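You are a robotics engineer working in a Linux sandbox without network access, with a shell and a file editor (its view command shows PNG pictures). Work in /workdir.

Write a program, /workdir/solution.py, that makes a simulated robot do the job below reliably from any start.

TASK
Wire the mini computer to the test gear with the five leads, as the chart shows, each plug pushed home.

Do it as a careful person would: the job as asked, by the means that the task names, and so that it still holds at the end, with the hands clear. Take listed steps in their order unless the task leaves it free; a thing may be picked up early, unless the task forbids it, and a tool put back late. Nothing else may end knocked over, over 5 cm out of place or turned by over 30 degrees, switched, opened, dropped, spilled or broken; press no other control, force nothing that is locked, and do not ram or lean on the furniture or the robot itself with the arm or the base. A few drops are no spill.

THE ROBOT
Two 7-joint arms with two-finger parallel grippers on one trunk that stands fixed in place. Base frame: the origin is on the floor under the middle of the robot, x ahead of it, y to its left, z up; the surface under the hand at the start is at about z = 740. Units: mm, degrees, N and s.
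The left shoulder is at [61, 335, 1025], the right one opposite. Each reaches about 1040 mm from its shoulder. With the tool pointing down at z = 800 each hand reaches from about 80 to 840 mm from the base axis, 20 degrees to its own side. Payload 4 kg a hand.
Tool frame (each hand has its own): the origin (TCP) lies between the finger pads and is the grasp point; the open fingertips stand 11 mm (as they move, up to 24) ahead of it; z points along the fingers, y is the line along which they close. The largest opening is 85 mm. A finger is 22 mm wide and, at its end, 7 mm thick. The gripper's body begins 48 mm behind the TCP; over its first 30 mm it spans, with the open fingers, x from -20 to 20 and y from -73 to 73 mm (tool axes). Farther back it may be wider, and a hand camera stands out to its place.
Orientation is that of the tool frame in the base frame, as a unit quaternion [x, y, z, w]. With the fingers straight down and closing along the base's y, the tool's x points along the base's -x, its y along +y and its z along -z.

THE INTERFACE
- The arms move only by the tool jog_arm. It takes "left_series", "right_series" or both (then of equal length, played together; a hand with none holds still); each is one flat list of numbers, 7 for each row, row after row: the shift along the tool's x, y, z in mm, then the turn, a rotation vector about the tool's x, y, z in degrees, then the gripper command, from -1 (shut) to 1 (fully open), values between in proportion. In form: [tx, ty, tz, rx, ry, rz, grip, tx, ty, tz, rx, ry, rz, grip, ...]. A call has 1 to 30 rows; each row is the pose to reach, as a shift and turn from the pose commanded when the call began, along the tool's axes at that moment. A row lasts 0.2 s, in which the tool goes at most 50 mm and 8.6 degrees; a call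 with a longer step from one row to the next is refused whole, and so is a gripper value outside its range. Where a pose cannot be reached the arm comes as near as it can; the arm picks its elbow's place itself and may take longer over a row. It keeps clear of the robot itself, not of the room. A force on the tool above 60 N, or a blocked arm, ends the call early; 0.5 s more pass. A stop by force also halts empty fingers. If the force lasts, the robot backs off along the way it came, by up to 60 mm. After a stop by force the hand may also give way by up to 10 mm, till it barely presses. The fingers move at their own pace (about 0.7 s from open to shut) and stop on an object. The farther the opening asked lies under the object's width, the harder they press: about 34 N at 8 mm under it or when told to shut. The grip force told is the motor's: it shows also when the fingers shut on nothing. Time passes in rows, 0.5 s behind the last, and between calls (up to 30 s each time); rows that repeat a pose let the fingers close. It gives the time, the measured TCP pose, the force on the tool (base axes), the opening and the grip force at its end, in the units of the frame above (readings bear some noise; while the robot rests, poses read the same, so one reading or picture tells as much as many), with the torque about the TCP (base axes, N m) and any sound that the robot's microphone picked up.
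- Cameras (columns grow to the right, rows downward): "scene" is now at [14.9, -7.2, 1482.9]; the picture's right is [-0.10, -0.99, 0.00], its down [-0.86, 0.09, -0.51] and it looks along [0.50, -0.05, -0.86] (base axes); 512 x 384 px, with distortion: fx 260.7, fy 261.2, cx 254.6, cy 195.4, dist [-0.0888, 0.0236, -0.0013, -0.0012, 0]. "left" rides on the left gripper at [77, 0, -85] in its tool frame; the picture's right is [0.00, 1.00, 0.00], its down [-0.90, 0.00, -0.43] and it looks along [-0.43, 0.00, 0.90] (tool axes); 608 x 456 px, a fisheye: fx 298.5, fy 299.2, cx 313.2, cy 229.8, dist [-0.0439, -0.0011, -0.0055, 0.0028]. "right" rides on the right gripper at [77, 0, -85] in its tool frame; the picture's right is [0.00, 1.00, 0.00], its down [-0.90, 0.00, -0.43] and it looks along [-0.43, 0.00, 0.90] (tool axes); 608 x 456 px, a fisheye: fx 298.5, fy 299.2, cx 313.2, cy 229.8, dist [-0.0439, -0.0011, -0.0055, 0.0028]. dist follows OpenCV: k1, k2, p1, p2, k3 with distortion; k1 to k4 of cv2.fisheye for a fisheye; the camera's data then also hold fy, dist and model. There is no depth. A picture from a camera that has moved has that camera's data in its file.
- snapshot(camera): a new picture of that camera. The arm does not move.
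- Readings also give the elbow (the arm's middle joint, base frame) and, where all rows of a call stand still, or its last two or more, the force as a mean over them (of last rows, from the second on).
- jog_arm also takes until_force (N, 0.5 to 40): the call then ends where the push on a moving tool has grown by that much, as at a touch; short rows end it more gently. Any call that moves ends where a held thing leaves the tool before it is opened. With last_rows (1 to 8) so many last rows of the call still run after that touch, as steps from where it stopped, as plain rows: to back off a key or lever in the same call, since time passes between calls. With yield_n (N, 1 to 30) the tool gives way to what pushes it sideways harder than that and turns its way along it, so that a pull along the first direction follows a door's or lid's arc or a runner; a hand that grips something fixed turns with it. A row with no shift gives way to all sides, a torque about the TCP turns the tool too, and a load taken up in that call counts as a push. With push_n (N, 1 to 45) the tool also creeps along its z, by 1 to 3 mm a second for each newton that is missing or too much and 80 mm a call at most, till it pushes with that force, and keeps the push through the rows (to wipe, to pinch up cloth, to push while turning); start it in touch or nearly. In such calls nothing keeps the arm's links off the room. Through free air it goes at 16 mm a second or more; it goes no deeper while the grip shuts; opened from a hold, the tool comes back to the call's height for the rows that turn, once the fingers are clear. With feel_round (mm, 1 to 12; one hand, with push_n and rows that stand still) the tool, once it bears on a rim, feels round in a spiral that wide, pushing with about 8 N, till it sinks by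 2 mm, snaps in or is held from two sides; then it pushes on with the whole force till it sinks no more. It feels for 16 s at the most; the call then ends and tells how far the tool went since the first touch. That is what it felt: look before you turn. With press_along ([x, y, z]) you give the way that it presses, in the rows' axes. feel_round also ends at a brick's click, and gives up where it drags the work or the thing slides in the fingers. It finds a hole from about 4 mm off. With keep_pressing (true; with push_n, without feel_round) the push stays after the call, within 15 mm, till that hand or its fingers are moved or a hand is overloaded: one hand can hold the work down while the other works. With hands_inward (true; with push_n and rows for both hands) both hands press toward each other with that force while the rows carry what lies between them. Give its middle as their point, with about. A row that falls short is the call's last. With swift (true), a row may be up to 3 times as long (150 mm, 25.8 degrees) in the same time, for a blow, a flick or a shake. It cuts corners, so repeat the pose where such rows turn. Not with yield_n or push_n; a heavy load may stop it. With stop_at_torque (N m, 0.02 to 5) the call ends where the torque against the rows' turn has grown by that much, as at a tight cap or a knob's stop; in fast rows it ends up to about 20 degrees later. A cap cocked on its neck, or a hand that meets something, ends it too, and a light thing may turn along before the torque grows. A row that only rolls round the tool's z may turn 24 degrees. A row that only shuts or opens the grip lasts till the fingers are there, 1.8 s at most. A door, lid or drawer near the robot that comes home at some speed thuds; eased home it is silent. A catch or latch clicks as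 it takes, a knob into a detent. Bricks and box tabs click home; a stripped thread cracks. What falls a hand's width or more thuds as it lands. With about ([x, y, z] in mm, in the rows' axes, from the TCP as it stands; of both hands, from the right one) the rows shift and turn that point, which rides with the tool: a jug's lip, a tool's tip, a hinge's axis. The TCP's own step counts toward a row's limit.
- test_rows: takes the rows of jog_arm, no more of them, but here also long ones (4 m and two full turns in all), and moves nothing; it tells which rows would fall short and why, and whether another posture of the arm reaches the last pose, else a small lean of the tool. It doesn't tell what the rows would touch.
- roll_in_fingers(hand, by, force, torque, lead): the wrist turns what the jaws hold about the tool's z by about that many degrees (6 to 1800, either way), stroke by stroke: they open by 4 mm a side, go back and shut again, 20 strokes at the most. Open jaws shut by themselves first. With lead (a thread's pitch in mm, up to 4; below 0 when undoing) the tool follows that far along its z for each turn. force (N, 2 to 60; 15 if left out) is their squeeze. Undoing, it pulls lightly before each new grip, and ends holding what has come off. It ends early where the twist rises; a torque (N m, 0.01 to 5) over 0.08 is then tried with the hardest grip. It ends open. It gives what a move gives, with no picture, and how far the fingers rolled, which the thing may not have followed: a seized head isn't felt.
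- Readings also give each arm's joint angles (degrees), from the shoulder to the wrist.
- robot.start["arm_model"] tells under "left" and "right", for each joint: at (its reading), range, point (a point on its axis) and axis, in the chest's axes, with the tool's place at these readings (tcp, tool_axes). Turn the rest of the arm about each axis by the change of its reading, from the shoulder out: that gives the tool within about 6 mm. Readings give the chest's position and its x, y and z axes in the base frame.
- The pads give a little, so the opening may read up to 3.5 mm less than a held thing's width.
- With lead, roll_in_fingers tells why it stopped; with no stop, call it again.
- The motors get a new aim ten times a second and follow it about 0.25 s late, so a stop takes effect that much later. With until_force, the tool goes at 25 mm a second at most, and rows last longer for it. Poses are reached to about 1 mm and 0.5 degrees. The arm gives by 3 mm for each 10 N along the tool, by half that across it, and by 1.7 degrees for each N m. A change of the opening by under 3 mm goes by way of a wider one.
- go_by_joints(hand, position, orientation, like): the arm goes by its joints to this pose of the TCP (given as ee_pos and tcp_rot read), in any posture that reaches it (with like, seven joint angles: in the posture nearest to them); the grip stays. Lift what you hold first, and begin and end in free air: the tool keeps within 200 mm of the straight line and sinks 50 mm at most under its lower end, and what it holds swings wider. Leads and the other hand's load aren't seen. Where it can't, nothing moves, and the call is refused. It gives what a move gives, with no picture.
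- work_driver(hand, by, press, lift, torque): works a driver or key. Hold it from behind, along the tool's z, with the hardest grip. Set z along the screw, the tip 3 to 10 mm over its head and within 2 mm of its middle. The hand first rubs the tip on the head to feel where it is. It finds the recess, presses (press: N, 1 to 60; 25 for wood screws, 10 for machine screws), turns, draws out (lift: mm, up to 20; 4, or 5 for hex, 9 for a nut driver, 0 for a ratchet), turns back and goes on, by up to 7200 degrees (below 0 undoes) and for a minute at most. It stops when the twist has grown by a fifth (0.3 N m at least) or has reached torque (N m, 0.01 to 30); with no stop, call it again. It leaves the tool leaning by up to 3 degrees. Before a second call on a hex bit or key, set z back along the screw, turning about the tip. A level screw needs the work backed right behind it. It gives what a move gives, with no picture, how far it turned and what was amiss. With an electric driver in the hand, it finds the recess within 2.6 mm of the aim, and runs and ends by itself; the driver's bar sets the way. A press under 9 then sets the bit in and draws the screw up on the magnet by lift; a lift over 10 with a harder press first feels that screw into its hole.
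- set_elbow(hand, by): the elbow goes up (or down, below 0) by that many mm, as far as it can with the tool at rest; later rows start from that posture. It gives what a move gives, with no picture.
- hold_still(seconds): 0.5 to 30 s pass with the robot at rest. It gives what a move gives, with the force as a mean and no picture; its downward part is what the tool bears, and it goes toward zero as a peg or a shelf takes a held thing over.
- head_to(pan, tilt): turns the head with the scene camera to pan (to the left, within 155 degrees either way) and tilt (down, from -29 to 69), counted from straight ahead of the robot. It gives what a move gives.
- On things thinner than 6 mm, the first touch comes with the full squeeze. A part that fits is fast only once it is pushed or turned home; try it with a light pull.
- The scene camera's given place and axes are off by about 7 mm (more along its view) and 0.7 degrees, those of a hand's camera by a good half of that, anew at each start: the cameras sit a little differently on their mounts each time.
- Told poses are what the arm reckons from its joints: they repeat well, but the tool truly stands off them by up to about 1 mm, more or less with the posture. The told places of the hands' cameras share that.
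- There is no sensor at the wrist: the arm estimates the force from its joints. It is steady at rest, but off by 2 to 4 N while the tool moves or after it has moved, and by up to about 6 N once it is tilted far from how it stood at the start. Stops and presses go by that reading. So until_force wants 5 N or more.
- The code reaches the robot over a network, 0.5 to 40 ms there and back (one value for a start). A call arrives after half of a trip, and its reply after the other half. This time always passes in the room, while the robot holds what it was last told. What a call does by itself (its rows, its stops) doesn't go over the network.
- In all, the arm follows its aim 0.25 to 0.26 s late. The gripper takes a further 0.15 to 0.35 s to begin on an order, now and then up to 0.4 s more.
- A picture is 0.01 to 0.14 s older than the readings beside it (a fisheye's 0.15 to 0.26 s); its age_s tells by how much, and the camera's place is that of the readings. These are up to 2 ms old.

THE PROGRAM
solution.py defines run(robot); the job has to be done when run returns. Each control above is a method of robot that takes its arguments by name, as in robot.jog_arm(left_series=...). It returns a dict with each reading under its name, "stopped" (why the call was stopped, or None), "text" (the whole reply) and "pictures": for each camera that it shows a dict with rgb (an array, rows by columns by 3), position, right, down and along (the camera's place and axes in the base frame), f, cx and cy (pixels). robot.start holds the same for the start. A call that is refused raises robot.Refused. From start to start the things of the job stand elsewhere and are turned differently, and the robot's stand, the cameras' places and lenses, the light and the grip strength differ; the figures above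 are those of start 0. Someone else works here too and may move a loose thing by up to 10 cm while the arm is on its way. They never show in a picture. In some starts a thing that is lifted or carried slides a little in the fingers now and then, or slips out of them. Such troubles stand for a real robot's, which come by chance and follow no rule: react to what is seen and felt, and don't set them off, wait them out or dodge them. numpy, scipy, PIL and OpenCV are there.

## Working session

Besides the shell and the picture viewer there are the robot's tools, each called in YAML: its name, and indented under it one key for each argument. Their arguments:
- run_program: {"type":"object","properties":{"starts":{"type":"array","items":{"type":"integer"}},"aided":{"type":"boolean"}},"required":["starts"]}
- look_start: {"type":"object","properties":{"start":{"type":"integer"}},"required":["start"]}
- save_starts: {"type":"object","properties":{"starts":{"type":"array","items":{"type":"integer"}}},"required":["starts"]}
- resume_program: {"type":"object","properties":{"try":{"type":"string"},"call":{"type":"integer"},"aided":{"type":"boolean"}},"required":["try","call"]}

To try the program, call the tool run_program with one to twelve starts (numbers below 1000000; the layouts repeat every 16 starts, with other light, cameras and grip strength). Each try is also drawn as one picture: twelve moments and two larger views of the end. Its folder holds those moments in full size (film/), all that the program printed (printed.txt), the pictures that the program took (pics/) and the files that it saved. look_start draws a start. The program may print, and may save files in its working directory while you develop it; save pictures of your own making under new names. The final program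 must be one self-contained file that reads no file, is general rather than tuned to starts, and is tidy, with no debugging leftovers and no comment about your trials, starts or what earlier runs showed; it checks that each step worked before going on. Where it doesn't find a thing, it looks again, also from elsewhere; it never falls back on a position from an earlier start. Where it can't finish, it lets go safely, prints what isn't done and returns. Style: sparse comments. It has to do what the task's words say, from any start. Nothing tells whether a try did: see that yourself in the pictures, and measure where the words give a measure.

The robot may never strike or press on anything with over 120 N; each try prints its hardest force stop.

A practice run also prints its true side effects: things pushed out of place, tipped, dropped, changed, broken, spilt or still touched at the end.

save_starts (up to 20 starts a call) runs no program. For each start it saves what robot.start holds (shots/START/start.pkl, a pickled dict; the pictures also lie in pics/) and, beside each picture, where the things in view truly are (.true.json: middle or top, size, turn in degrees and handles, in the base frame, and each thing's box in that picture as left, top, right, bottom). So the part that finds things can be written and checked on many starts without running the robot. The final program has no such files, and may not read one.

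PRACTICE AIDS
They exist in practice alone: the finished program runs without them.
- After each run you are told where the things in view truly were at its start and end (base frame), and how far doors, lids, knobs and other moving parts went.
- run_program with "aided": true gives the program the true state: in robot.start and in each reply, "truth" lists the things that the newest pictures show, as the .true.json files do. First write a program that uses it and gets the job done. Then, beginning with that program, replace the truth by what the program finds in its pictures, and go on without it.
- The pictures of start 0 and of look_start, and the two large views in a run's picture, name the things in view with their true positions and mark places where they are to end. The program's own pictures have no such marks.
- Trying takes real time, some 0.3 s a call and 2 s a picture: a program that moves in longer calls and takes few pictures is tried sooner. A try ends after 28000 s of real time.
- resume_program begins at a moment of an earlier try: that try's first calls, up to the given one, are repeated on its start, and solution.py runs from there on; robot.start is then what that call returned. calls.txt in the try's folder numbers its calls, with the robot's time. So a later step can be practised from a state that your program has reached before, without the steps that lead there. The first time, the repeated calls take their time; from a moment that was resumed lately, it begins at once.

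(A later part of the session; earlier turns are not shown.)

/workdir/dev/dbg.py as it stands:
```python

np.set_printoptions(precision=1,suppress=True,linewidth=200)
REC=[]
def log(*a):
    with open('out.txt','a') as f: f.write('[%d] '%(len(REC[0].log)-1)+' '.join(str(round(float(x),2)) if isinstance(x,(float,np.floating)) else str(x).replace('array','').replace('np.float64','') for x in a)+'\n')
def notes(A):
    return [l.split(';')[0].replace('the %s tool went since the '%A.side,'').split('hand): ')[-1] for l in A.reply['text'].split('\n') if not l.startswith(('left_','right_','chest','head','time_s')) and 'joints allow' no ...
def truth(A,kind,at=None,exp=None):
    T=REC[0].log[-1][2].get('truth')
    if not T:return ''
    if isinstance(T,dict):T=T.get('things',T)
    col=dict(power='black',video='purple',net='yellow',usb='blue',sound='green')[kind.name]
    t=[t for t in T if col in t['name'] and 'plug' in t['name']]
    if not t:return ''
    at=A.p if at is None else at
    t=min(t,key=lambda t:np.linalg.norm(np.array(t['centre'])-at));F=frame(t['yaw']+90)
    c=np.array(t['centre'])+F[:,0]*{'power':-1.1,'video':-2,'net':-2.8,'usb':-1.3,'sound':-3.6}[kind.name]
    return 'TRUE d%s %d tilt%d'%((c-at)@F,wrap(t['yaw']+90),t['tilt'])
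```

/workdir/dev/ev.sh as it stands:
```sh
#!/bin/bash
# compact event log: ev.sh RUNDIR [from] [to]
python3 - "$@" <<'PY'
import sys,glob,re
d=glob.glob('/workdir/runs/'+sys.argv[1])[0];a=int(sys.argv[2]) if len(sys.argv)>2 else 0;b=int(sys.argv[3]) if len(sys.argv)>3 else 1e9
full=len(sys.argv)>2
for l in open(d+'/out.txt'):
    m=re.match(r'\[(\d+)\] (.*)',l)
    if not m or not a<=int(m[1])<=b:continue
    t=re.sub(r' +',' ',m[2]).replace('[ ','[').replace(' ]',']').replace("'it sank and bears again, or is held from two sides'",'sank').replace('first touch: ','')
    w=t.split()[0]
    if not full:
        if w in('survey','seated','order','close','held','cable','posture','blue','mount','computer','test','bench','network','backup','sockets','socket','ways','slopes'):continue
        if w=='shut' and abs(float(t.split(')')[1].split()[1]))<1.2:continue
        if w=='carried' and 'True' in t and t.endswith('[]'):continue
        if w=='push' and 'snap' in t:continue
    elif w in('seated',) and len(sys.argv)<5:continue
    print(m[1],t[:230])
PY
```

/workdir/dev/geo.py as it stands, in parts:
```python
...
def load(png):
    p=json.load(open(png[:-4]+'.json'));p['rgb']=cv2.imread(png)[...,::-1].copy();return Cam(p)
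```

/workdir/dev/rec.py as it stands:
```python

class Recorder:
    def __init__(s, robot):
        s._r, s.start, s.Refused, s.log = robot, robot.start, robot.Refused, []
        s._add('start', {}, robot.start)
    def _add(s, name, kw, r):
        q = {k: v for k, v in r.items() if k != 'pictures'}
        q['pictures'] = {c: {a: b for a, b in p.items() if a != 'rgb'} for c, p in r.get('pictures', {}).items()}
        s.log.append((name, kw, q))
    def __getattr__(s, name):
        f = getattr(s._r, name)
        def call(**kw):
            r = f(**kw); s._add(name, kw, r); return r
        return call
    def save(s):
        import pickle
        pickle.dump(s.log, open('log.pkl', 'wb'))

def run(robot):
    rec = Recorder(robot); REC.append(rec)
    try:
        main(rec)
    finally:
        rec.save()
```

View /workdir/view/b.png

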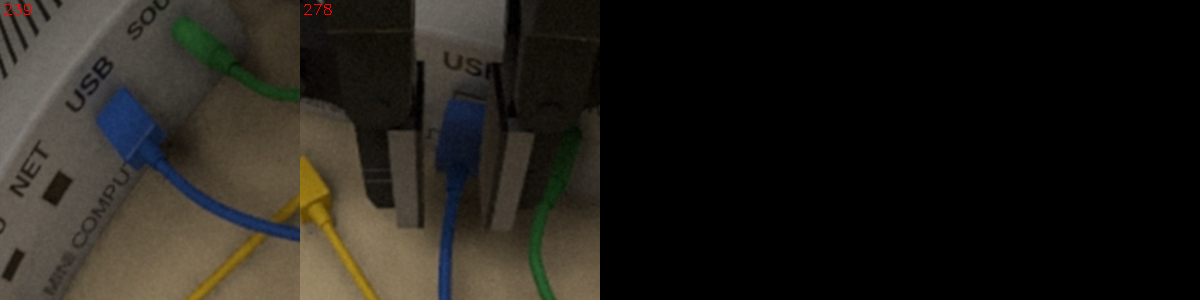

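run_program:
  starts: [436,452,438,454,442,458,437,453,434,447,432,445]

```text
start 436: the program ran to its end; ended at 1119 s after 732 calls; force stops 3, the hardest at 80 N; side effects: none; picture: runs/034_start436/film.png
truly, at the start (base frame, mm): black power lead middle [443.0, 109.0, 744.0]; black power plug middle [423.0, 220.0, 745.0], turned 24.0 degrees; black power plug middle [463.0, 238.0, 745.0], turned 24.0 degrees; purple video lead middle [330.0, -13.0, 742.0]; purple video plug middle [249.0, 86.0, 745.0], turned 29.0 degrees; purple video plug middle [288.0, 108.0, 745.0], turned 29.0 degrees; yellow network lead middle [459.0, -123.0, 751.0]; yellow network plug middle [403.0, -20.0, 746.0], turned 36.0 degrees; yellow network plug middle [439.0, 7.0, 746.0], turned 38.0 degrees; blue data lead middle [366.0, -284.0, 742.0]; blue data plug middle [278.0, -191.0, 744.0], turned 34.0 degrees; blue data plug middle [314.0, -167.0, 744.0], turned 34.0 degrees; green sound lead middle [452.0, -221.0, 746.0]; green sound plug middle [431.0, -110.0, 745.0], turned 27.0 degrees; green sound plug middle [449.0, -88.0, 747.0], turned 25.0 degrees; wiring chart middle [690.0, -105.0, 873.0], turned -90.0 degrees
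truly, at the end (base frame, mm): black power lead middle [375.0, 196.0, 762.0]; black power plug middle [469.0, 293.0, 778.0], turned -90.0 degrees; black power plug middle [469.0, 56.0, 778.0], turned -90.0 degrees; purple video lead middle [348.0, 95.0, 760.0]; purple video plug middle [468.0, 175.0, 778.0], turned -90.0 degrees; purple video plug middle [468.0, 18.0, 778.0], turned -90.0 degrees; yellow network lead middle [382.0, -84.0, 772.0]; yellow network plug middle [473.0, -20.0, 778.0], turned -90.0 degrees; yellow network plug middle [473.0, -169.0, 778.0], turned -90.0 degrees; blue data lead middle [422.0, -181.0, 771.0]; blue data plug middle [469.0, -58.0, 778.0], turned -90.0 degrees; blue data plug middle [469.0, -295.0, 778.0], turned -90.0 degrees; green sound lead middle [406.0, -241.0, 766.0]; green sound plug middle [472.0, -96.0, 778.0], turned -90.0 degrees; green sound plug middle [473.0, -392.0, 778.0], turned -90.0 degrees; brown mailer left inner wall middle [445.0, -638.0, 741.0], turned to 0.0 degrees (shut 90.0, open 0.0)
truly, parts that move: brown mailer left inner wall turns from 90 (shut) to 0 (open) degrees: 0 at the start, 0 to 0 on the way, 0 at the end; brown mailer left front ear turns from 90 (shut) to 0 (open) degrees: -0 at the start, -0 to -0 on the way, -0 at the end
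All ten plugs are home.

start 452: the program ran to its end; ended at 1257 s after 792 calls; force stops 0; side effects: none; picture: runs/034_start452/film.png
truly, at the start (base frame, mm): black power lead middle [443.0, 109.0, 744.0]; black power plug middle [423.0, 220.0, 745.0], turned 24.0 degrees; black power plug middle [463.0, 238.0, 745.0], turned 24.0 degrees; purple video lead middle [330.0, -13.0, 742.0]; purple video plug middle [249.0, 86.0, 745.0], turned 29.0 degrees; purple video plug middle [288.0, 108.0, 745.0], turned 29.0 degrees; yellow network lead middle [459.0, -123.0, 751.0]; yellow network plug middle [403.0, -20.0, 746.0], turned 36.0 degrees; yellow network plug middle [439.0, 7.0, 746.0], turned 38.0 degrees; blue data lead middle [366.0, -284.0, 742.0]; blue data plug middle [278.0, -191.0, 744.0], turned 34.0 degrees; blue data plug middle [314.0, -167.0, 744.0], turned 34.0 degrees; green sound lead middle [452.0, -221.0, 746.0]; green sound plug middle [431.0, -110.0, 745.0], turned 27.0 degrees; green sound plug middle [449.0, -88.0, 747.0], turned 25.0 degrees; wiring chart middle [690.0, -105.0, 873.0], turned -90.0 degrees
truly, at the end (base frame, mm): black power lead middle [359.0, 180.0, 758.0]; black power plug middle [469.0, 293.0, 778.0], turned -90.0 degrees; black power plug middle [469.0, 56.0, 778.0], turned -90.0 degrees; purple video lead middle [348.0, 96.0, 758.0]; purple video plug middle [468.0, 175.0, 778.0], turned -90.0 degrees; purple video plug middle [468.0, 18.0, 778.0], turned -90.0 degrees; yellow network lead middle [360.0, -72.0, 764.0]; yellow network plug middle [473.0, -20.0, 778.0], turned -89.0 degrees; yellow network plug middle [473.0, -169.0, 778.0], turned -90.0 degrees; blue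 data lead middle [384.0, -149.0, 759.0]; blue data plug middle [469.0, -58.0, 778.0], turned -90.0 degrees; blue data plug middle [469.0, -295.0, 778.0], turned -90.0 degrees; green sound lead middle [372.0, -232.0, 764.0]; green sound plug middle [472.0, -96.0, 778.0], turned -90.0 degrees; green sound plug middle [473.0, -392.0, 778.0], turned -90.0 degrees; brown mailer left inner wall middle [445.0, -638.0, 741.0], turned to 0.0 degrees (shut 90.0, open 0.0)
truly, parts that move: brown mailer left inner wall turns from 90 (shut) to 0 (open) degrees: 0 at the start, 0 to 0 on the way, 0 at the end
All ten plugs are home.

start 438: the program ran to its end; ended at 998 s after 682 calls; force stops 0; side effects: none; picture: runs/034_start438/film.png
truly, at the start (base frame, mm): black power lead middle [466.0, 203.0, 742.0]; black power plug middle [456.0, 331.0, 745.0], turned -5.0 degrees; black power plug middle [500.0, 327.0, 745.0], turned -5.0 degrees; purple video lead middle [352.0, 198.0, 742.0]; purple video plug middle [325.0, 324.0, 745.0], turned 2.0 degrees; purple video plug middle [369.0, 325.0, 745.0], turned 2.0 degrees; yellow network lead middle [464.0, -57.0, 759.0]; yellow network plug middle [445.0, 35.0, 746.0], turned 29.0 degrees; yellow network plug middle [483.0, 56.0, 746.0], turned 29.0 degrees; blue data lead middle [379.0, -197.0, 743.0]; blue data plug middle [375.0, -68.0, 744.0], turned -8.0 degrees; blue data plug middle [419.0, -76.0, 745.0], turned -7.0 degrees; green sound lead middle [496.0, -349.0, 742.0]; green sound plug middle [478.0, -220.0, 745.0], turned -2.0 degrees; green sound plug middle [522.0, -221.0, 745.0], turned -2.0 degrees; wiring chart middle [739.0, 53.0, 873.0], turned -91.0 degrees
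truly, at the end (base frame, mm): black power lead middle [411.0, 208.0, 759.0]; black power plug middle [519.0, 343.0, 778.0], turned -90.0 degrees; black power plug middle [519.0, 106.0, 778.0], turned -90.0 degrees; purple video lead middle [405.0, 175.0, 758.0]; purple video plug middle [518.0, 225.0, 778.0], turned -90.0 degrees; purple video plug middle [518.0, 68.0, 778.0], turned -90.0 degrees; yellow network lead middle [451.0, -35.0, 781.0]; yellow network plug middle [523.0, 30.0, 778.0], turned -90.0 degrees; yellow network plug middle [523.0, -119.0, 778.0], turned -90.0 degrees; blue data lead middle [410.0, -128.0, 759.0]; blue data plug middle [519.0, -8.0, 778.0], turned -90.0 degrees; blue data plug middle [519.0, -245.0, 778.0], turned -90.0 degrees; green sound lead middle [422.0, -194.0, 761.0]; green sound plug middle [522.0, -46.0, 778.0], turned -90.0 degrees; green sound plug middle [523.0, -342.0, 778.0], turned -90.0 degrees; brown mailer left inner wall middle [495.0, -588.0, 741.0], turned to 0.0 degrees (shut 90.0, open 0.0)
truly, parts that move: brown mailer left inner wall turns from 90 (shut) to 0 (open) degrees: 0 at the start, 0 to 0 on the way, 0 at the end
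All ten plugs are home.

start 454: the program ran to its end; ended at 971 s after 612 calls; force stops 0; side effects: none; picture: runs/034_start454/film.png
truly, at the start (base frame, mm): black power lead middle [466.0, 203.0, 742.0]; black power plug middle [456.0, 331.0, 745.0], turned -5.0 degrees; black power plug middle [500.0, 327.0, 745.0], turned -5.0 degrees; purple video lead middle [352.0, 198.0, 742.0]; purple video plug middle [325.0, 324.0, 745.0], turned 2.0 degrees; purple video plug middle [369.0, 325.0, 745.0], turned 2.0 degrees; yellow network lead middle [464.0, -57.0, 759.0]; yellow network plug middle [445.0, 35.0, 746.0], turned 29.0 degrees; yellow network plug middle [483.0, 56.0, 746.0], turned 29.0 degrees; blue data lead middle [379.0, -197.0, 743.0]; blue data plug middle [375.0, -68.0, 744.0], turned -8.0 degrees; blue data plug middle [419.0, -76.0, 745.0], turned -7.0 degrees; green sound lead middle [496.0, -349.0, 742.0]; green sound plug middle [478.0, -220.0, 745.0], turned -2.0 degrees; green sound plug middle [522.0, -221.0, 745.0], turned -2.0 degrees; wiring chart middle [739.0, 53.0, 873.0], turned -91.0 degrees
truly, at the end (base frame, mm): black power lead middle [408.0, 222.0, 758.0]; black power plug middle [519.0, 343.0, 778.0], turned -90.0 degrees; black power plug middle [519.0, 106.0, 778.0], turned -90.0 degrees; purple video lead middle [401.0, 132.0, 756.0]; purple video plug middle [518.0, 225.0, 778.0], turned -90.0 degrees; purple video plug middle [518.0, 68.0, 778.0], turned -90.0 degrees; yellow network lead middle [438.0, -61.0, 766.0]; yellow network plug middle [523.0, 30.0, 778.0], turned -90.0 degrees; yellow network plug middle [523.0, -119.0, 778.0], turned -90.0 degrees; blue data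 lead middle [411.0, -120.0, 759.0]; blue data plug middle [519.0, -8.0, 778.0], turned -90.0 degrees; blue data plug middle [519.0, -245.0, 779.0], turned -90.0 degrees; green sound lead middle [446.0, -193.0, 760.0]; green sound plug middle [523.0, -342.0, 778.0], turned -90.0 degrees; green sound plug middle [522.0, -46.0, 778.0], turned -90.0 degrees; brown mailer left inner wall middle [495.0, -588.0, 741.0], turned to 0.0 degrees (shut 90.0, open 0.0)
truly, parts that move: brown mailer left inner wall turns from 90 (shut) to 0 (open) degrees: 0 at the start, 0 to 0 on the way, 0 at the end
All ten plugs are home.

start 442: the program ran to its end; ended at 936 s after 622 calls; force stops 0; side effects: none; picture: runs/034_start442/film.png
truly, at the start (base frame, mm): black power lead middle [375.0, 255.0, 742.0]; black power plug middle [432.0, 370.0, 745.0], turned -36.0 degrees; black power plug middle [467.0, 345.0, 745.0], turned -36.0 degrees; purple video lead middle [331.0, 31.0, 742.0]; purple video plug middle [255.0, 133.0, 745.0], turned 27.0 degrees; purple video plug middle [294.0, 153.0, 745.0], turned 27.0 degrees; yellow network lead middle [441.0, -27.0, 750.0]; yellow network plug middle [430.0, 86.0, 746.0], turned 11.0 degrees; yellow network plug middle [473.0, 95.0, 746.0], turned 11.0 degrees; blue data lead middle [263.0, -252.0, 742.0]; blue data plug middle [296.0, -128.0, 744.0], turned -25.0 degrees; blue data plug middle [336.0, -146.0, 744.0], turned -25.0 degrees; green sound lead middle [449.0, -229.0, 742.0]; green sound plug middle [424.0, -100.0, 745.0], turned 1.0 degrees; green sound plug middle [468.0, -99.0, 745.0], turned 2.0 degrees; wiring chart middle [690.0, -55.0, 873.0], turned -90.0 degrees
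truly, at the end (base frame, mm): black power lead middle [369.0, 196.0, 758.0]; black power plug middle [469.0, 343.0, 778.0], turned -90.0 degrees; black power plug middle [469.0, 106.0, 778.0], turned -90.0 degrees; purple video lead middle [348.0, 146.0, 760.0]; purple video plug middle [468.0, 225.0, 778.0], turned -90.0 degrees; purple video plug middle [468.0, 68.0, 778.0], turned -90.0 degrees; yellow network lead middle [369.0, 0.0, 760.0]; yellow network plug middle [473.0, 30.0, 778.0], turned -90.0 degrees; yellow network plug middle [473.0, -119.0, 778.0], turned -90.0 degrees; blue data lead middle [359.0, -123.0, 761.0]; blue data plug middle [469.0, -8.0, 778.0], turned -90.0 degrees; blue data plug middle [469.0, -245.0, 778.0], turned -90.0 degrees; green sound lead middle [382.0, -185.0, 765.0]; green sound plug middle [472.0, -46.0, 778.0], turned -90.0 degrees; green sound plug middle [473.0, -342.0, 778.0], turned -90.0 degrees; brown mailer left inner wall middle [445.0, -588.0, 741.0], turned to 0.0 degrees (shut 90.0, open 0.0)
truly, parts that move: brown mailer left inner wall turns from 90 (shut) to 0 (open) degrees: 0 at the start, 0 to 0 on the way, 0 at the end; brown mailer left front ear turns from 90 (shut) to 0 (open) degrees: -0 at the start, -0 to -0 on the way, -0 at the end
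All ten plugs are home.

start 458: the program ran to its end; ended at 1119 s after 757 calls; force stops 0; side effects: none; picture: runs/034_start458/film.png
truly, at the start (base frame, mm): black power lead middle [375.0, 255.0, 742.0]; black power plug middle [432.0, 370.0, 745.0], turned -36.0 degrees; black power plug middle [467.0, 345.0, 745.0], turned -36.0 degrees; purple video lead middle [331.0, 31.0, 742.0]; purple video plug middle [255.0, 133.0, 745.0], turned 27.0 degrees; purple video plug middle [294.0, 153.0, 745.0], turned 27.0 degrees; yellow network lead middle [441.0, -27.0, 750.0]; yellow network plug middle [430.0, 86.0, 746.0], turned 11.0 degrees; yellow network plug middle [473.0, 95.0, 746.0], turned 11.0 degrees; blue data lead middle [263.0, -252.0, 742.0]; blue data plug middle [296.0, -128.0, 744.0], turned -25.0 degrees; blue data plug middle [336.0, -146.0, 744.0], turned -25.0 degrees; green sound lead middle [449.0, -229.0, 742.0]; green sound plug middle [424.0, -100.0, 745.0], turned 1.0 degrees; green sound plug middle [468.0, -99.0, 745.0], turned 2.0 degrees; wiring chart middle [690.0, -55.0, 873.0], turned -90.0 degrees
truly, at the end (base frame, mm): black power lead middle [380.0, 237.0, 763.0]; black power plug middle [469.0, 343.0, 778.0], turned -90.0 degrees; black power plug middle [469.0, 106.0, 777.0], turned -90.0 degrees; purple video lead middle [348.0, 145.0, 759.0]; purple video plug middle [468.0, 225.0, 778.0], turned -90.0 degrees; purple video plug middle [468.0, 68.0, 778.0], turned -90.0 degrees; yellow network lead middle [363.0, -17.0, 760.0]; yellow network plug middle [473.0, 30.0, 778.0], turned -90.0 degrees; yellow network plug middle [473.0, -119.0, 778.0], turned -90.0 degrees; blue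 data lead middle [358.0, -123.0, 761.0]; blue data plug middle [469.0, -8.0, 778.0], turned -90.0 degrees; blue data plug middle [469.0, -244.0, 778.0], turned -91.0 degrees; green sound lead middle [389.0, -178.0, 771.0]; green sound plug middle [472.0, -46.0, 778.0], turned -90.0 degrees; green sound plug middle [472.0, -342.0, 778.0], turned -91.0 degrees; brown mailer left inner wall middle [445.0, -588.0, 741.0], turned to 0.0 degrees (shut 90.0, open 0.0)
truly, parts that move: brown mailer left inner wall turns from 90 (shut) to 0 (open) degrees: 0 at the start, 0 to 0 on the way, 0 at the end; brown mailer left front ear turns from 90 (shut) to 0 (open) degrees: -0 at the start, -0 to -0 on the way, -0 at the end
All ten plugs are home.

start 437: the program ran to its end; ended at 908 s after 592 calls; force stops 0; side effects: none; picture: runs/034_start437/film.png
truly, at the start (base frame, mm): black power lead middle [423.0, 168.0, 742.0]; black power plug middle [353.0, 276.0, 745.0], turned 23.0 degrees; black power plug middle [393.0, 293.0, 745.0], turned 23.0 degrees; purple video lead middle [273.0, 144.0, 742.0]; purple video plug middle [238.0, 267.0, 745.0], turned 6.0 degrees; purple video plug middle [282.0, 272.0, 745.0], turned 6.0 degrees; yellow network lead middle [326.0, -110.0, 743.0]; yellow network plug middle [340.0, 18.0, 746.0], turned -17.0 degrees; yellow network plug middle [382.0, 9.0, 746.0], turned -18.0 degrees; blue data lead middle [295.0, -174.0, 743.0]; blue data plug middle [240.0, -56.0, 744.0], turned 15.0 degrees; blue data plug middle [273.0, -52.0, 745.0], turned 22.0 degrees; green sound lead middle [389.0, -266.0, 744.0]; green sound plug middle [425.0, -141.0, 745.0], turned 165.0 degrees; green sound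 plug middle [463.0, -166.0, 745.0], turned 139.0 degrees; wiring chart middle [690.0, -73.0, 873.0], turned -90.0 degrees
truly, at the end (base frame, mm): black power lead middle [399.0, 172.0, 764.0]; black power plug middle [469.0, 343.0, 778.0], turned -90.0 degrees; black power plug middle [469.0, 106.0, 778.0], turned -90.0 degrees; purple video lead middle [353.0, 124.0, 759.0]; purple video plug middle [468.0, 225.0, 778.0], turned -90.0 degrees; purple video plug middle [468.0, 68.0, 778.0], turned -90.0 degrees; yellow network lead middle [364.0, -57.0, 755.0]; yellow network plug middle [473.0, 30.0, 778.0], turned -90.0 degrees; yellow network plug middle [473.0, -119.0, 778.0], turned -90.0 degrees; blue data lead middle [375.0, -127.0, 769.0]; blue data plug middle [469.0, -8.0, 779.0], turned -90.0 degrees; blue data plug middle [469.0, -245.0, 779.0], turned -90.0 degrees; green sound lead middle [389.0, -195.0, 766.0]; green sound plug middle [472.0, -46.0, 778.0], turned 90.0 degrees; green sound plug middle [472.0, -342.0, 778.0], turned 90.0 degrees; brown mailer left inner wall middle [445.0, -588.0, 741.0], turned to 0.0 degrees (shut 90.0, open 0.0)
truly, parts that move: brown mailer left inner wall turns from 90 (shut) to 0 (open) degrees: 0 at the start, 0 to 0 on the way, 0 at the end
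All ten plugs are home.

start 453: the program ran to its end; ended at 842 s after 549 calls; force stops 0; side effects: none; picture: runs/034_start453/film.png
truly, at the start (base frame, mm): black power lead middle [423.0, 168.0, 742.0]; black power plug middle [353.0, 276.0, 745.0], turned 23.0 degrees; black power plug middle [393.0, 293.0, 745.0], turned 23.0 degrees; purple video lead middle [273.0, 144.0, 742.0]; purple video plug middle [238.0, 268.0, 745.0], turned 6.0 degrees; purple video plug middle [282.0, 272.0, 745.0], turned 6.0 degrees; yellow network lead middle [326.0, -110.0, 743.0]; yellow network plug middle [340.0, 18.0, 746.0], turned -17.0 degrees; yellow network plug middle [382.0, 9.0, 746.0], turned -18.0 degrees; blue data lead middle [295.0, -174.0, 743.0]; blue data plug middle [240.0, -56.0, 744.0], turned 15.0 degrees; blue data plug middle [273.0, -52.0, 745.0], turned 22.0 degrees; green sound lead middle [389.0, -265.0, 744.0]; green sound plug middle [425.0, -140.0, 745.0], turned 165.0 degrees; green sound plug middle [463.0, -165.0, 745.0], turned 139.0 degrees; wiring chart middle [690.0, -73.0, 873.0], turned -90.0 degrees
truly, at the end (base frame, mm): black power lead middle [359.0, 217.0, 763.0]; black power plug middle [469.0, 343.0, 778.0], turned -90.0 degrees; black power plug middle [469.0, 106.0, 779.0], turned -90.0 degrees; purple video lead middle [348.0, 145.0, 760.0]; purple video plug middle [468.0, 225.0, 778.0], turned -90.0 degrees; purple video plug middle [468.0, 68.0, 778.0], turned -90.0 degrees; yellow network lead middle [361.0, -77.0, 757.0]; yellow network plug middle [473.0, 30.0, 778.0], turned -90.0 degrees; yellow network plug middle [473.0, -119.0, 778.0], turned -90.0 degrees; blue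 data lead middle [404.0, -132.0, 763.0]; blue data plug middle [469.0, -8.0, 778.0], turned -90.0 degrees; blue data plug middle [469.0, -245.0, 778.0], turned -90.0 degrees; green sound lead middle [378.0, -203.0, 761.0]; green sound plug middle [473.0, -342.0, 778.0], turned 90.0 degrees; green sound plug middle [472.0, -46.0, 778.0], turned 90.0 degrees; brown mailer left inner wall middle [445.0, -588.0, 741.0], turned to 0.0 degrees (shut 90.0, open 0.0)
truly, parts that move: brown mailer left inner wall turns from 90 (shut) to 0 (open) degrees: 0 at the start, 0 to 0 on the way, 0 at the end
All ten plugs are home.

start 434: the program ran to its end; ended at 1271 s after 830 calls; force stops 0; side effects: none; picture: runs/034_start434/film.png
truly, at the start (base frame, mm): black power lead middle [414.0, 176.0, 742.0]; black power plug middle [349.0, 287.0, 745.0], turned 21.0 degrees; black power plug middle [390.0, 301.0, 745.0], turned 20.0 degrees; purple video lead middle [237.0, 100.0, 742.0]; purple video plug middle [250.0, 227.0, 745.0], turned -16.0 degrees; purple video plug middle [293.0, 216.0, 745.0], turned -16.0 degrees; yellow network lead middle [443.0, -75.0, 742.0]; yellow network plug middle [400.0, 55.0, 746.0], turned 9.0 degrees; yellow network plug middle [446.0, 47.0, 746.0], turned 14.0 degrees; blue data lead middle [352.0, -193.0, 743.0]; blue data plug middle [261.0, -103.0, 744.0], turned 37.0 degrees; blue data plug middle [296.0, -78.0, 744.0], turned 31.0 degrees; green sound lead middle [428.0, -266.0, 744.0]; green sound plug middle [410.0, -140.0, 745.0], turned -2.0 degrees; green sound plug middle [438.0, -135.0, 746.0], turned 6.0 degrees; wiring chart middle [686.0, -59.0, 873.0], turned -90.0 degrees
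truly, at the end (base frame, mm): black power lead middle [379.0, 221.0, 765.0]; black power plug middle [469.0, 343.0, 778.0], turned -90.0 degrees; black power plug middle [469.0, 106.0, 778.0], turned -90.0 degrees; purple video lead middle [348.0, 147.0, 760.0]; purple video plug middle [468.0, 225.0, 778.0], turned -90.0 degrees; purple video plug middle [468.0, 68.0, 778.0], turned -90.0 degrees; yellow network lead middle [371.0, -55.0, 757.0]; yellow network plug middle [473.0, -119.0, 778.0], turned -90.0 degrees; yellow network plug middle [473.0, 30.0, 778.0], turned -90.0 degrees; blue data lead middle [399.0, -140.0, 776.0]; blue data plug middle [469.0, -8.0, 778.0], turned -90.0 degrees; blue data plug middle [469.0, -245.0, 779.0], turned -90.0 degrees; green sound lead middle [393.0, -195.0, 758.0]; green sound plug middle [472.0, -46.0, 778.0], turned -90.0 degrees; green sound plug middle [472.0, -342.0, 778.0], turned -90.0 degrees; brown mailer left inner wall middle [445.0, -588.0, 741.0], turned to 0.0 degrees (shut 90.0, open 0.0)
truly, parts that move: brown mailer left inner wall turns from 90 (shut) to 0 (open) degrees: 0 at the start, 0 to 0 on the way, 0 at the end
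All ten plugs are home.

start 447: the program ran to its end; ended at 816 s after 542 calls; force stops 0; side effects: none; picture: runs/034_start447/film.png
truly, at the start (base frame, mm): black power lead middle [385.0, 151.0, 749.0]; black power plug middle [324.0, 236.0, 745.0], turned -15.0 degrees; black power plug middle [367.0, 222.0, 745.0], turned -17.0 degrees; purple video lead middle [273.0, 28.0, 754.0]; purple video plug middle [236.0, 146.0, 745.0], turned 2.0 degrees; purple video plug middle [280.0, 148.0, 745.0], turned 2.0 degrees; yellow network lead middle [334.0, -47.0, 742.0]; yellow network plug middle [335.0, 85.0, 746.0], turned -17.0 degrees; yellow network plug middle [377.0, 72.0, 747.0], turned -17.0 degrees; blue data lead middle [250.0, -194.0, 742.0]; blue data plug middle [252.0, -66.0, 744.0], turned -11.0 degrees; blue data plug middle [295.0, -74.0, 744.0], turned -11.0 degrees; green sound lead middle [408.0, -254.0, 742.0]; green sound plug middle [425.0, -124.0, 745.0], turned -17.0 degrees; green sound plug middle [467.0, -137.0, 745.0], turned -17.0 degrees; wiring chart middle [690.0, -105.0, 873.0], turned -90.0 degrees
truly, at the end (base frame, mm): black power lead middle [422.0, 160.0, 764.0]; black power plug middle [469.0, 56.0, 778.0], turned -89.0 degrees; black power plug middle [469.0, 293.0, 778.0], turned -90.0 degrees; purple video lead middle [350.0, 84.0, 767.0]; purple video plug middle [468.0, 175.0, 778.0], turned -90.0 degrees; purple video plug middle [468.0, 18.0, 778.0], turned -90.0 degrees; yellow network lead middle [385.0, -135.0, 763.0]; yellow network plug middle [473.0, -20.0, 778.0], turned -90.0 degrees; yellow network plug middle [473.0, -169.0, 778.0], turned -90.0 degrees; blue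 data lead middle [372.0, -194.0, 764.0]; blue data plug middle [469.0, -58.0, 778.0], turned -90.0 degrees; blue data plug middle [469.0, -295.0, 778.0], turned -90.0 degrees; green sound lead middle [374.0, -254.0, 756.0]; green sound plug middle [473.0, -96.0, 778.0], turned -90.0 degrees; green sound plug middle [473.0, -392.0, 778.0], turned -90.0 degrees; brown mailer left inner wall middle [445.0, -638.0, 741.0], turned to 0.0 degrees (shut 90.0, open 0.0)
truly, parts that move: brown mailer left inner wall turns from 90 (shut) to 0 (open) degrees: 0 at the start, 0 to 0 on the way, 0 at the end; brown mailer left front ear turns from 90 (shut) to 0 (open) degrees: -0 at the start, -0 to -0 on the way, -0 at the end
All ten plugs are home.

start 432: the program ran to its end; ended at 786 s after 546 calls; force stops 0; side effects: none; picture: runs/034_start432/film.png
truly, at the start (base frame, mm): black power lead middle [391.0, 177.0, 742.0]; black power plug middle [381.0, 303.0, 745.0], turned 1.0 degrees; black power plug middle [425.0, 303.0, 745.0], turned 1.0 degrees; purple video lead middle [223.0, 74.0, 742.0]; purple video plug middle [261.0, 197.0, 745.0], turned -27.0 degrees; purple video plug middle [300.0, 177.0, 745.0], turned -27.0 degrees; yellow network lead middle [376.0, -28.0, 742.0]; yellow network plug middle [425.0, 95.0, 746.0], turned -38.0 degrees; yellow network plug middle [459.0, 69.0, 746.0], turned -38.0 degrees; blue data lead middle [265.0, -195.0, 742.0]; blue data plug middle [251.0, -68.0, 744.0], turned -4.0 degrees; blue data plug middle [295.0, -71.0, 744.0], turned -4.0 degrees; green sound lead middle [394.0, -329.0, 742.0]; green sound plug middle [425.0, -202.0, 745.0], turned -23.0 degrees; green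 sound plug middle [466.0, -220.0, 745.0], turned -23.0 degrees; wiring chart middle [690.0, -105.0, 873.0], turned -90.0 degrees
truly, at the end (base frame, mm): black power lead middle [384.0, 176.0, 767.0]; black power plug middle [469.0, 293.0, 778.0], turned -90.0 degrees; black power plug middle [469.0, 56.0, 778.0], turned -90.0 degrees; purple video lead middle [348.0, 96.0, 760.0]; purple video plug middle [468.0, 175.0, 778.0], turned -90.0 degrees; purple video plug middle [468.0, 18.0, 778.0], turned -90.0 degrees; yellow network lead middle [351.0, -106.0, 759.0]; yellow network plug middle [473.0, -20.0, 778.0], turned -90.0 degrees; yellow network plug middle [473.0, -169.0, 778.0], turned -90.0 degrees; blue data lead middle [359.0, -177.0, 760.0]; blue data plug middle [469.0, -58.0, 778.0], turned -90.0 degrees; blue data plug middle [469.0, -295.0, 778.0], turned -90.0 degrees; green sound lead middle [372.0, -244.0, 759.0]; green sound plug middle [472.0, -96.0, 778.0], turned -90.0 degrees; green sound plug middle [472.0, -392.0, 778.0], turned -90.0 degrees; brown mailer left inner wall middle [445.0, -638.0, 741.0], turned to 0.0 degrees (shut 90.0, open 0.0)
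truly, parts that move: brown mailer left inner wall turns from 90 (shut) to 0 (open) degrees: 0 at the start, 0 to 0 on the way, 0 at the end
All ten plugs are home.

start 445: the program ran to its end; ended at 801 s after 540 calls; force stops 0; side effects: none; picture: runs/034_start445/film.png
truly, at the start (base frame, mm): black power lead middle [315.0, 229.0, 742.0]; black power plug middle [295.0, 357.0, 745.0], turned -31.0 degrees; black power plug middle [333.0, 334.0, 745.0], turned -31.0 degrees; purple video lead middle [242.0, 92.0, 742.0]; purple video plug middle [252.0, 220.0, 745.0], turned -14.0 degrees; purple video plug middle [295.0, 209.0, 745.0], turned -14.0 degrees; yellow network lead middle [404.0, -40.0, 742.0]; yellow network plug middle [408.0, 87.0, 746.0], turned -5.0 degrees; yellow network plug middle [452.0, 83.0, 746.0], turned -5.0 degrees; blue data lead middle [284.0, -236.0, 742.0]; blue data plug middle [251.0, -112.0, 744.0], turned 5.0 degrees; blue data plug middle [295.0, -108.0, 744.0], turned 5.0 degrees; green sound lead middle [411.0, -219.0, 742.0]; green sound plug middle [433.0, -90.0, 745.0], turned -19.0 degrees; green sound plug middle [475.0, -105.0, 745.0], turned -19.0 degrees; wiring chart middle [690.0, -55.0, 873.0], turned -90.0 degrees
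truly, at the end (base frame, mm): black power lead middle [363.0, 211.0, 759.0]; black power plug middle [469.0, 343.0, 778.0], turned -90.0 degrees; black power plug middle [469.0, 106.0, 778.0], turned -90.0 degrees; purple video lead middle [351.0, 131.0, 758.0]; purple video plug middle [468.0, 225.0, 778.0], turned -90.0 degrees; purple video plug middle [468.0, 68.0, 779.0], turned -90.0 degrees; yellow network lead middle [351.0, -34.0, 756.0]; yellow network plug middle [473.0, 30.0, 778.0], turned -90.0 degrees; yellow network plug middle [473.0, -119.0, 778.0], turned -90.0 degrees; blue data lead middle [359.0, -127.0, 760.0]; blue data plug middle [469.0, -8.0, 778.0], turned -90.0 degrees; blue data plug middle [469.0, -245.0, 778.0], turned -90.0 degrees; green sound lead middle [372.0, -194.0, 760.0]; green sound plug middle [472.0, -46.0, 778.0], turned -90.0 degrees; green sound plug middle [472.0, -342.0, 778.0], turned -90.0 degrees; brown mailer left inner wall middle [445.0, -588.0, 741.0], turned to 0.0 degrees (shut 90.0, open 0.0)
truly, parts that move: brown mailer left inner wall turns from 90 (shut) to 0 (open) degrees: 0 at the start, 0 to 0 on the way, 0 at the end
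All ten plugs are home.
```

```bash
cd /workdir/dev && cat > fs.py <<'E'
import pickle,sys,glob
for d in sorted(glob.glob('/workdir/runs/'+sys.argv[1])):
  L=pickle.load(open(d+'/log.pkl','rb'))
  for i,(n,kw,r) in enumerate(L):
    s=r.get('stopped')
    if s and 'as much as' not in s and 'sank' not in s and ('limit' in s or 'block' in s):
        print(d[-12:],i,s[:110])
        for j in range(i-1,i+1):
            n,kw,r=L[j]
            if n=='snapshot':continue
            side='left' if 'left_series' in kw else 'right'
            print('  ',j,side,[k for k in kw if 'series' not in k],len(kw.get(side+'_series',[]))//7,*[r.get(side+'_'+k) for k in('ee_pos','tcp_rot','wrist_force','width','joint angles')],[l for l in r['text'].split('\n') if 'heard' in l])
E
python3 fs.py '034_start436'; ./ev.sh 034_start436 | grep -vE ' (gap|push 18|pinched [23]|drawn True|TOUCH.*True|carried True)' | cut -c1-140
```

```text
034_start436 510 stopped in row 6 (left hand): the arm was blocked; the commanded pose is now the measured one
   509 left [] 3 [426.5, -153.6, 822.6] [-0.302, 0.944, -0.044, 0.123] [0.2, -1.5, -1.0] 18.4 [35.6, 57.0, -47.7, 78.6, 60.7, 64.0, 47.5] []
   510 left [] 8 [395.0, -100.7, 900.0] [-0.109, 0.987, -0.116, 0.031] [5.0, -29.5, -14.4] 85.1 [14.6, 47.5, -62.6, 92.7, 50.1, 55.3, 77.5] []
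034_start436 512 stopped in row 3 (left hand): the force on the tool passed its limit at 68 N (the readings are from after the 
   512 left [] 11 [392.3, -100.8, 899.6] [-0.099, 0.986, -0.131, 0.024] [3.6, -26.4, -16.9] 85.1 [12.8, 47.2, -63.1, 94.4, 49.4, 52.5, 79.3] []
034_start436 514 stopped in row 3 (left hand): the force on the tool passed its limit at 80 N (the readings are from after the 
   514 left [] 9 [394.7, -106.2, 915.7] [-0.11, 0.989, -0.1, 0.022] [5.8, -25.9, -21.0] 85.1 [16.3, 47.0, -62.1, 88.3, 46.3, 59.8, 80.7] []
034_start436 517 stopped in row 6 (right hand): the force on the tool passed its limit at 60 N (the readings are from after the
   517 left [] 9 [396.6, -20.8, 954.2] [-0.078, 0.992, -0.1, 0.013] [1.8, 1.3, -2.0] 85.1 [0.3, 41.6, -71.2, 95.6, 41.4, 61.7, 91.1] []
41 PULL net right -20.0 40 [429. -58.] [349. -118.] []
61 PULL sound left 11.1 45 [424. -296.] [235. -323.] [(([394., -186.]), 50), (([377., -209.]), 50)]
82 PLUG test speaker INPUT right [390. -168. 745.] 75
111 PLUG computer SOUND right [353. -172. 745.] 77
142 PULL net left -9.28 45 [449. -235.] [265. -395.] [(([415., -148.]), 75), (([255., -272.]), 75)]
152  drawn False {'until_force': 8} 2.9 [0.7 -1.5 0.5] ['left hand out of reach, approached as far as the arm can: row 25 (row 25: the arm w
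163 PULL power left 32.12 45 [430. 18.] [287. -102.] [(([407., 95.]), 62), (([366., 77.]), 62)]
183 PLUG computer POWER left [420. 67. 745.] 90
213 PLUG bench supply MINI left [368. 119. 745.] 67
242 PULL power left SWING 41.32 35 [298. 203.] [377. 250.] []
247  landed on something True [1.3 -0.5 2.5] [1.3 1.2 8.8]
256 PULL power left SWING 35.68 35 [300. 221.] [416. 271.] []
278 PULL video left 34.21 19.0 [299. 143.] [268. 144.] [(([266., 178.]), 93)]
285  pinched 5.6 [0. -0.5 0.6]
297 PLUG computer VIDEO left [327. 165. 745.] 95
309 PLUG computer VIDEO left [326. 165. 746.] 95
321 PLUG test screen VIDEO left [267. 178. 746.] 95
349 PULL video left 33.7 19.0 [329. 131.] [316. 82.] [(([345., 65.]), -31)]
368 PLUG computer VIDEO left [349. 65. 745.] -28
400 PLUG network switch TEST right [361. -177. 746.] 86
411  back 20.75 20.75
429 PULL net right 31.92 28.0 [365. -189.] [352. -210.] [(([402., -245.]), -35)]
448 PLUG computer NET right [409. -228. 746.] -11
475 PULL usb right 11.79 55.0 [361. -320.] [353. -327.] [(([244., -220.]), 136)]
494 PULL sound left SWING 33.81 35 [328. -181.] [432. -153.] []
558 PLUG computer USB right [271. -199. 744.] 119
586 PLUG backup drive USB right [262. -63. 744.] 155
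```

```bash
cd /workdir; ls; ls dev; wc -l dev/p*.py; cat build.sh; cat final.sh
```

```text
build.sh
dev
final.sh
pics
runs
shots
solution.py
start0
view
bak14
bak15
bak20
bak33
base.py
cam_part.py
data.py
dbg.py
e.py
e0.py
e1.py
e2.py
ed.py
ev.sh
face_cmp.npy
face_drv.npy
face_scr.npy
face_spk.npy
face_sup.npy
face_swi.npy
final_a.py
final_b.py
fingers.pkl
fit_fingers.py
fs.py
geo.py
lib.py
m_survey.py
m_t.py
m_x1.py
mont.py
old_p1.txt
old_p2.txt
old_p6.txt
old_p7.txt
p1_core.py
p2_arm.py
p3_calib.py
p4_plug.py
p5_row.py
p6_plan.py
p7_job.py
plugfit.npy
pv.py
rec.py
t1.py
t10.py
t11.py
t12.py
t13.py
t14.py
t15.py
t16.py
t17.py
t18.py
t19.py
t2.py
t20.py
t21.py
t3.py
t30.py
t31.py
t32.py
t33.py
t4.py
t40.py
t41.py
t42.py
t43.py
t44.py
t5.py
t50.py
t51.py
t52.py
t53.py
t6.py
t60.py
t61.py
t62.py
t63.py
t7.py
t8.py
t9.py
tv.py
tv2.py
x2.py
x3.py
x4.py
x5.py
x_side.py
x_wedge.py
x_wedge2.py
  114 dev/p1_core.py
  114 dev/p2_arm.py
   62 dev/p3_calib.py
  233 dev/p4_plug.py
  134 dev/p5_row.py
  427 dev/p6_plan.py
  540 dev/p7_job.py
    7 dev/pv.py
 1631 total
#!/bin/bash
cd /workdir; cat dev/p[0-9]_*.py dev/dbg.py $1 dev/rec.py > solution.py; python3 -c "import ast;ast.parse(open('solution.py').read())"
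#!/bin/bash
# final build: no logging
cd /workdir; python3 - <<'PY'
import glob,re,ast
s=''.join(open(f).read() for f in sorted(glob.glob('dev/p[0-9]_*.py')))
def sub(a,b):
    global s
    assert s.count(a)==1,(a,s.count(a));s=s.replace(a,b)
sub("""Refused as refusal:
                log('refused', self.side, tilt, self.q, refusal)
""","""Refused:
                continue
""")
sub("ok = arm.move(","arm.move(")
sub("def main(robot):","def run(robot):")
s=re.sub(r'(?m)^ *log\(.*\n','',s)
assert not re.search(r'(?<![\w.])(log|truth|notes)\(',s.replace('# hue: log(red / green) and log(blue','')),'leftover'
t=ast.parse(s)
# unused names
names={n.id for n in ast.walk(t) if isinstance(n,ast.Name) and isinstance(n.ctx,ast.Load)}|{n.attr for n in ast.walk(t) if isinstance(n,ast.Attribute) and isinstance(n.ctx,ast.Load)}
for n in ast.walk(t):
    if isinstance(n,(ast.FunctionDef,ast.ClassDef)) and n.name not in names and n.name not in('run','__init__'):print('unused def',n.name)
    if isinstance(n,ast.Attribute) and isinstance(n.ctx,ast.Store) and n.attr not in names:print('unused attr',n.attr)
    if isinstance(n,ast.alias) and (n.asname or n.name) not in names:print('unused import',n.name)
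    if isinstance(n,ast.FunctionDef):
        ld={m.id for m in ast.walk(n) if isinstance(m,ast.Name) and isinstance(m.ctx,ast.Load)}
        for v in {m.id for m in ast.walk(n) if isinstance(m,ast.Name) and isinstance(m.ctx,ast.Store)}|{a.arg for a in n.args.args}:
            if v not in ld and v not in('_','self'):print('unused var',n.name,v)
for n in t.body:
    if isinstance(n,ast.Assign):
        for m in ast.walk(n.targets[0]):
            if isinstance(m,ast.Name) and m.id not in names:print('unused const',m.id)
open('solution.py','w').write(s);print(len(s.split('\n')),'lines; longest',max(map(len,s.split('\n'))))
PY
```

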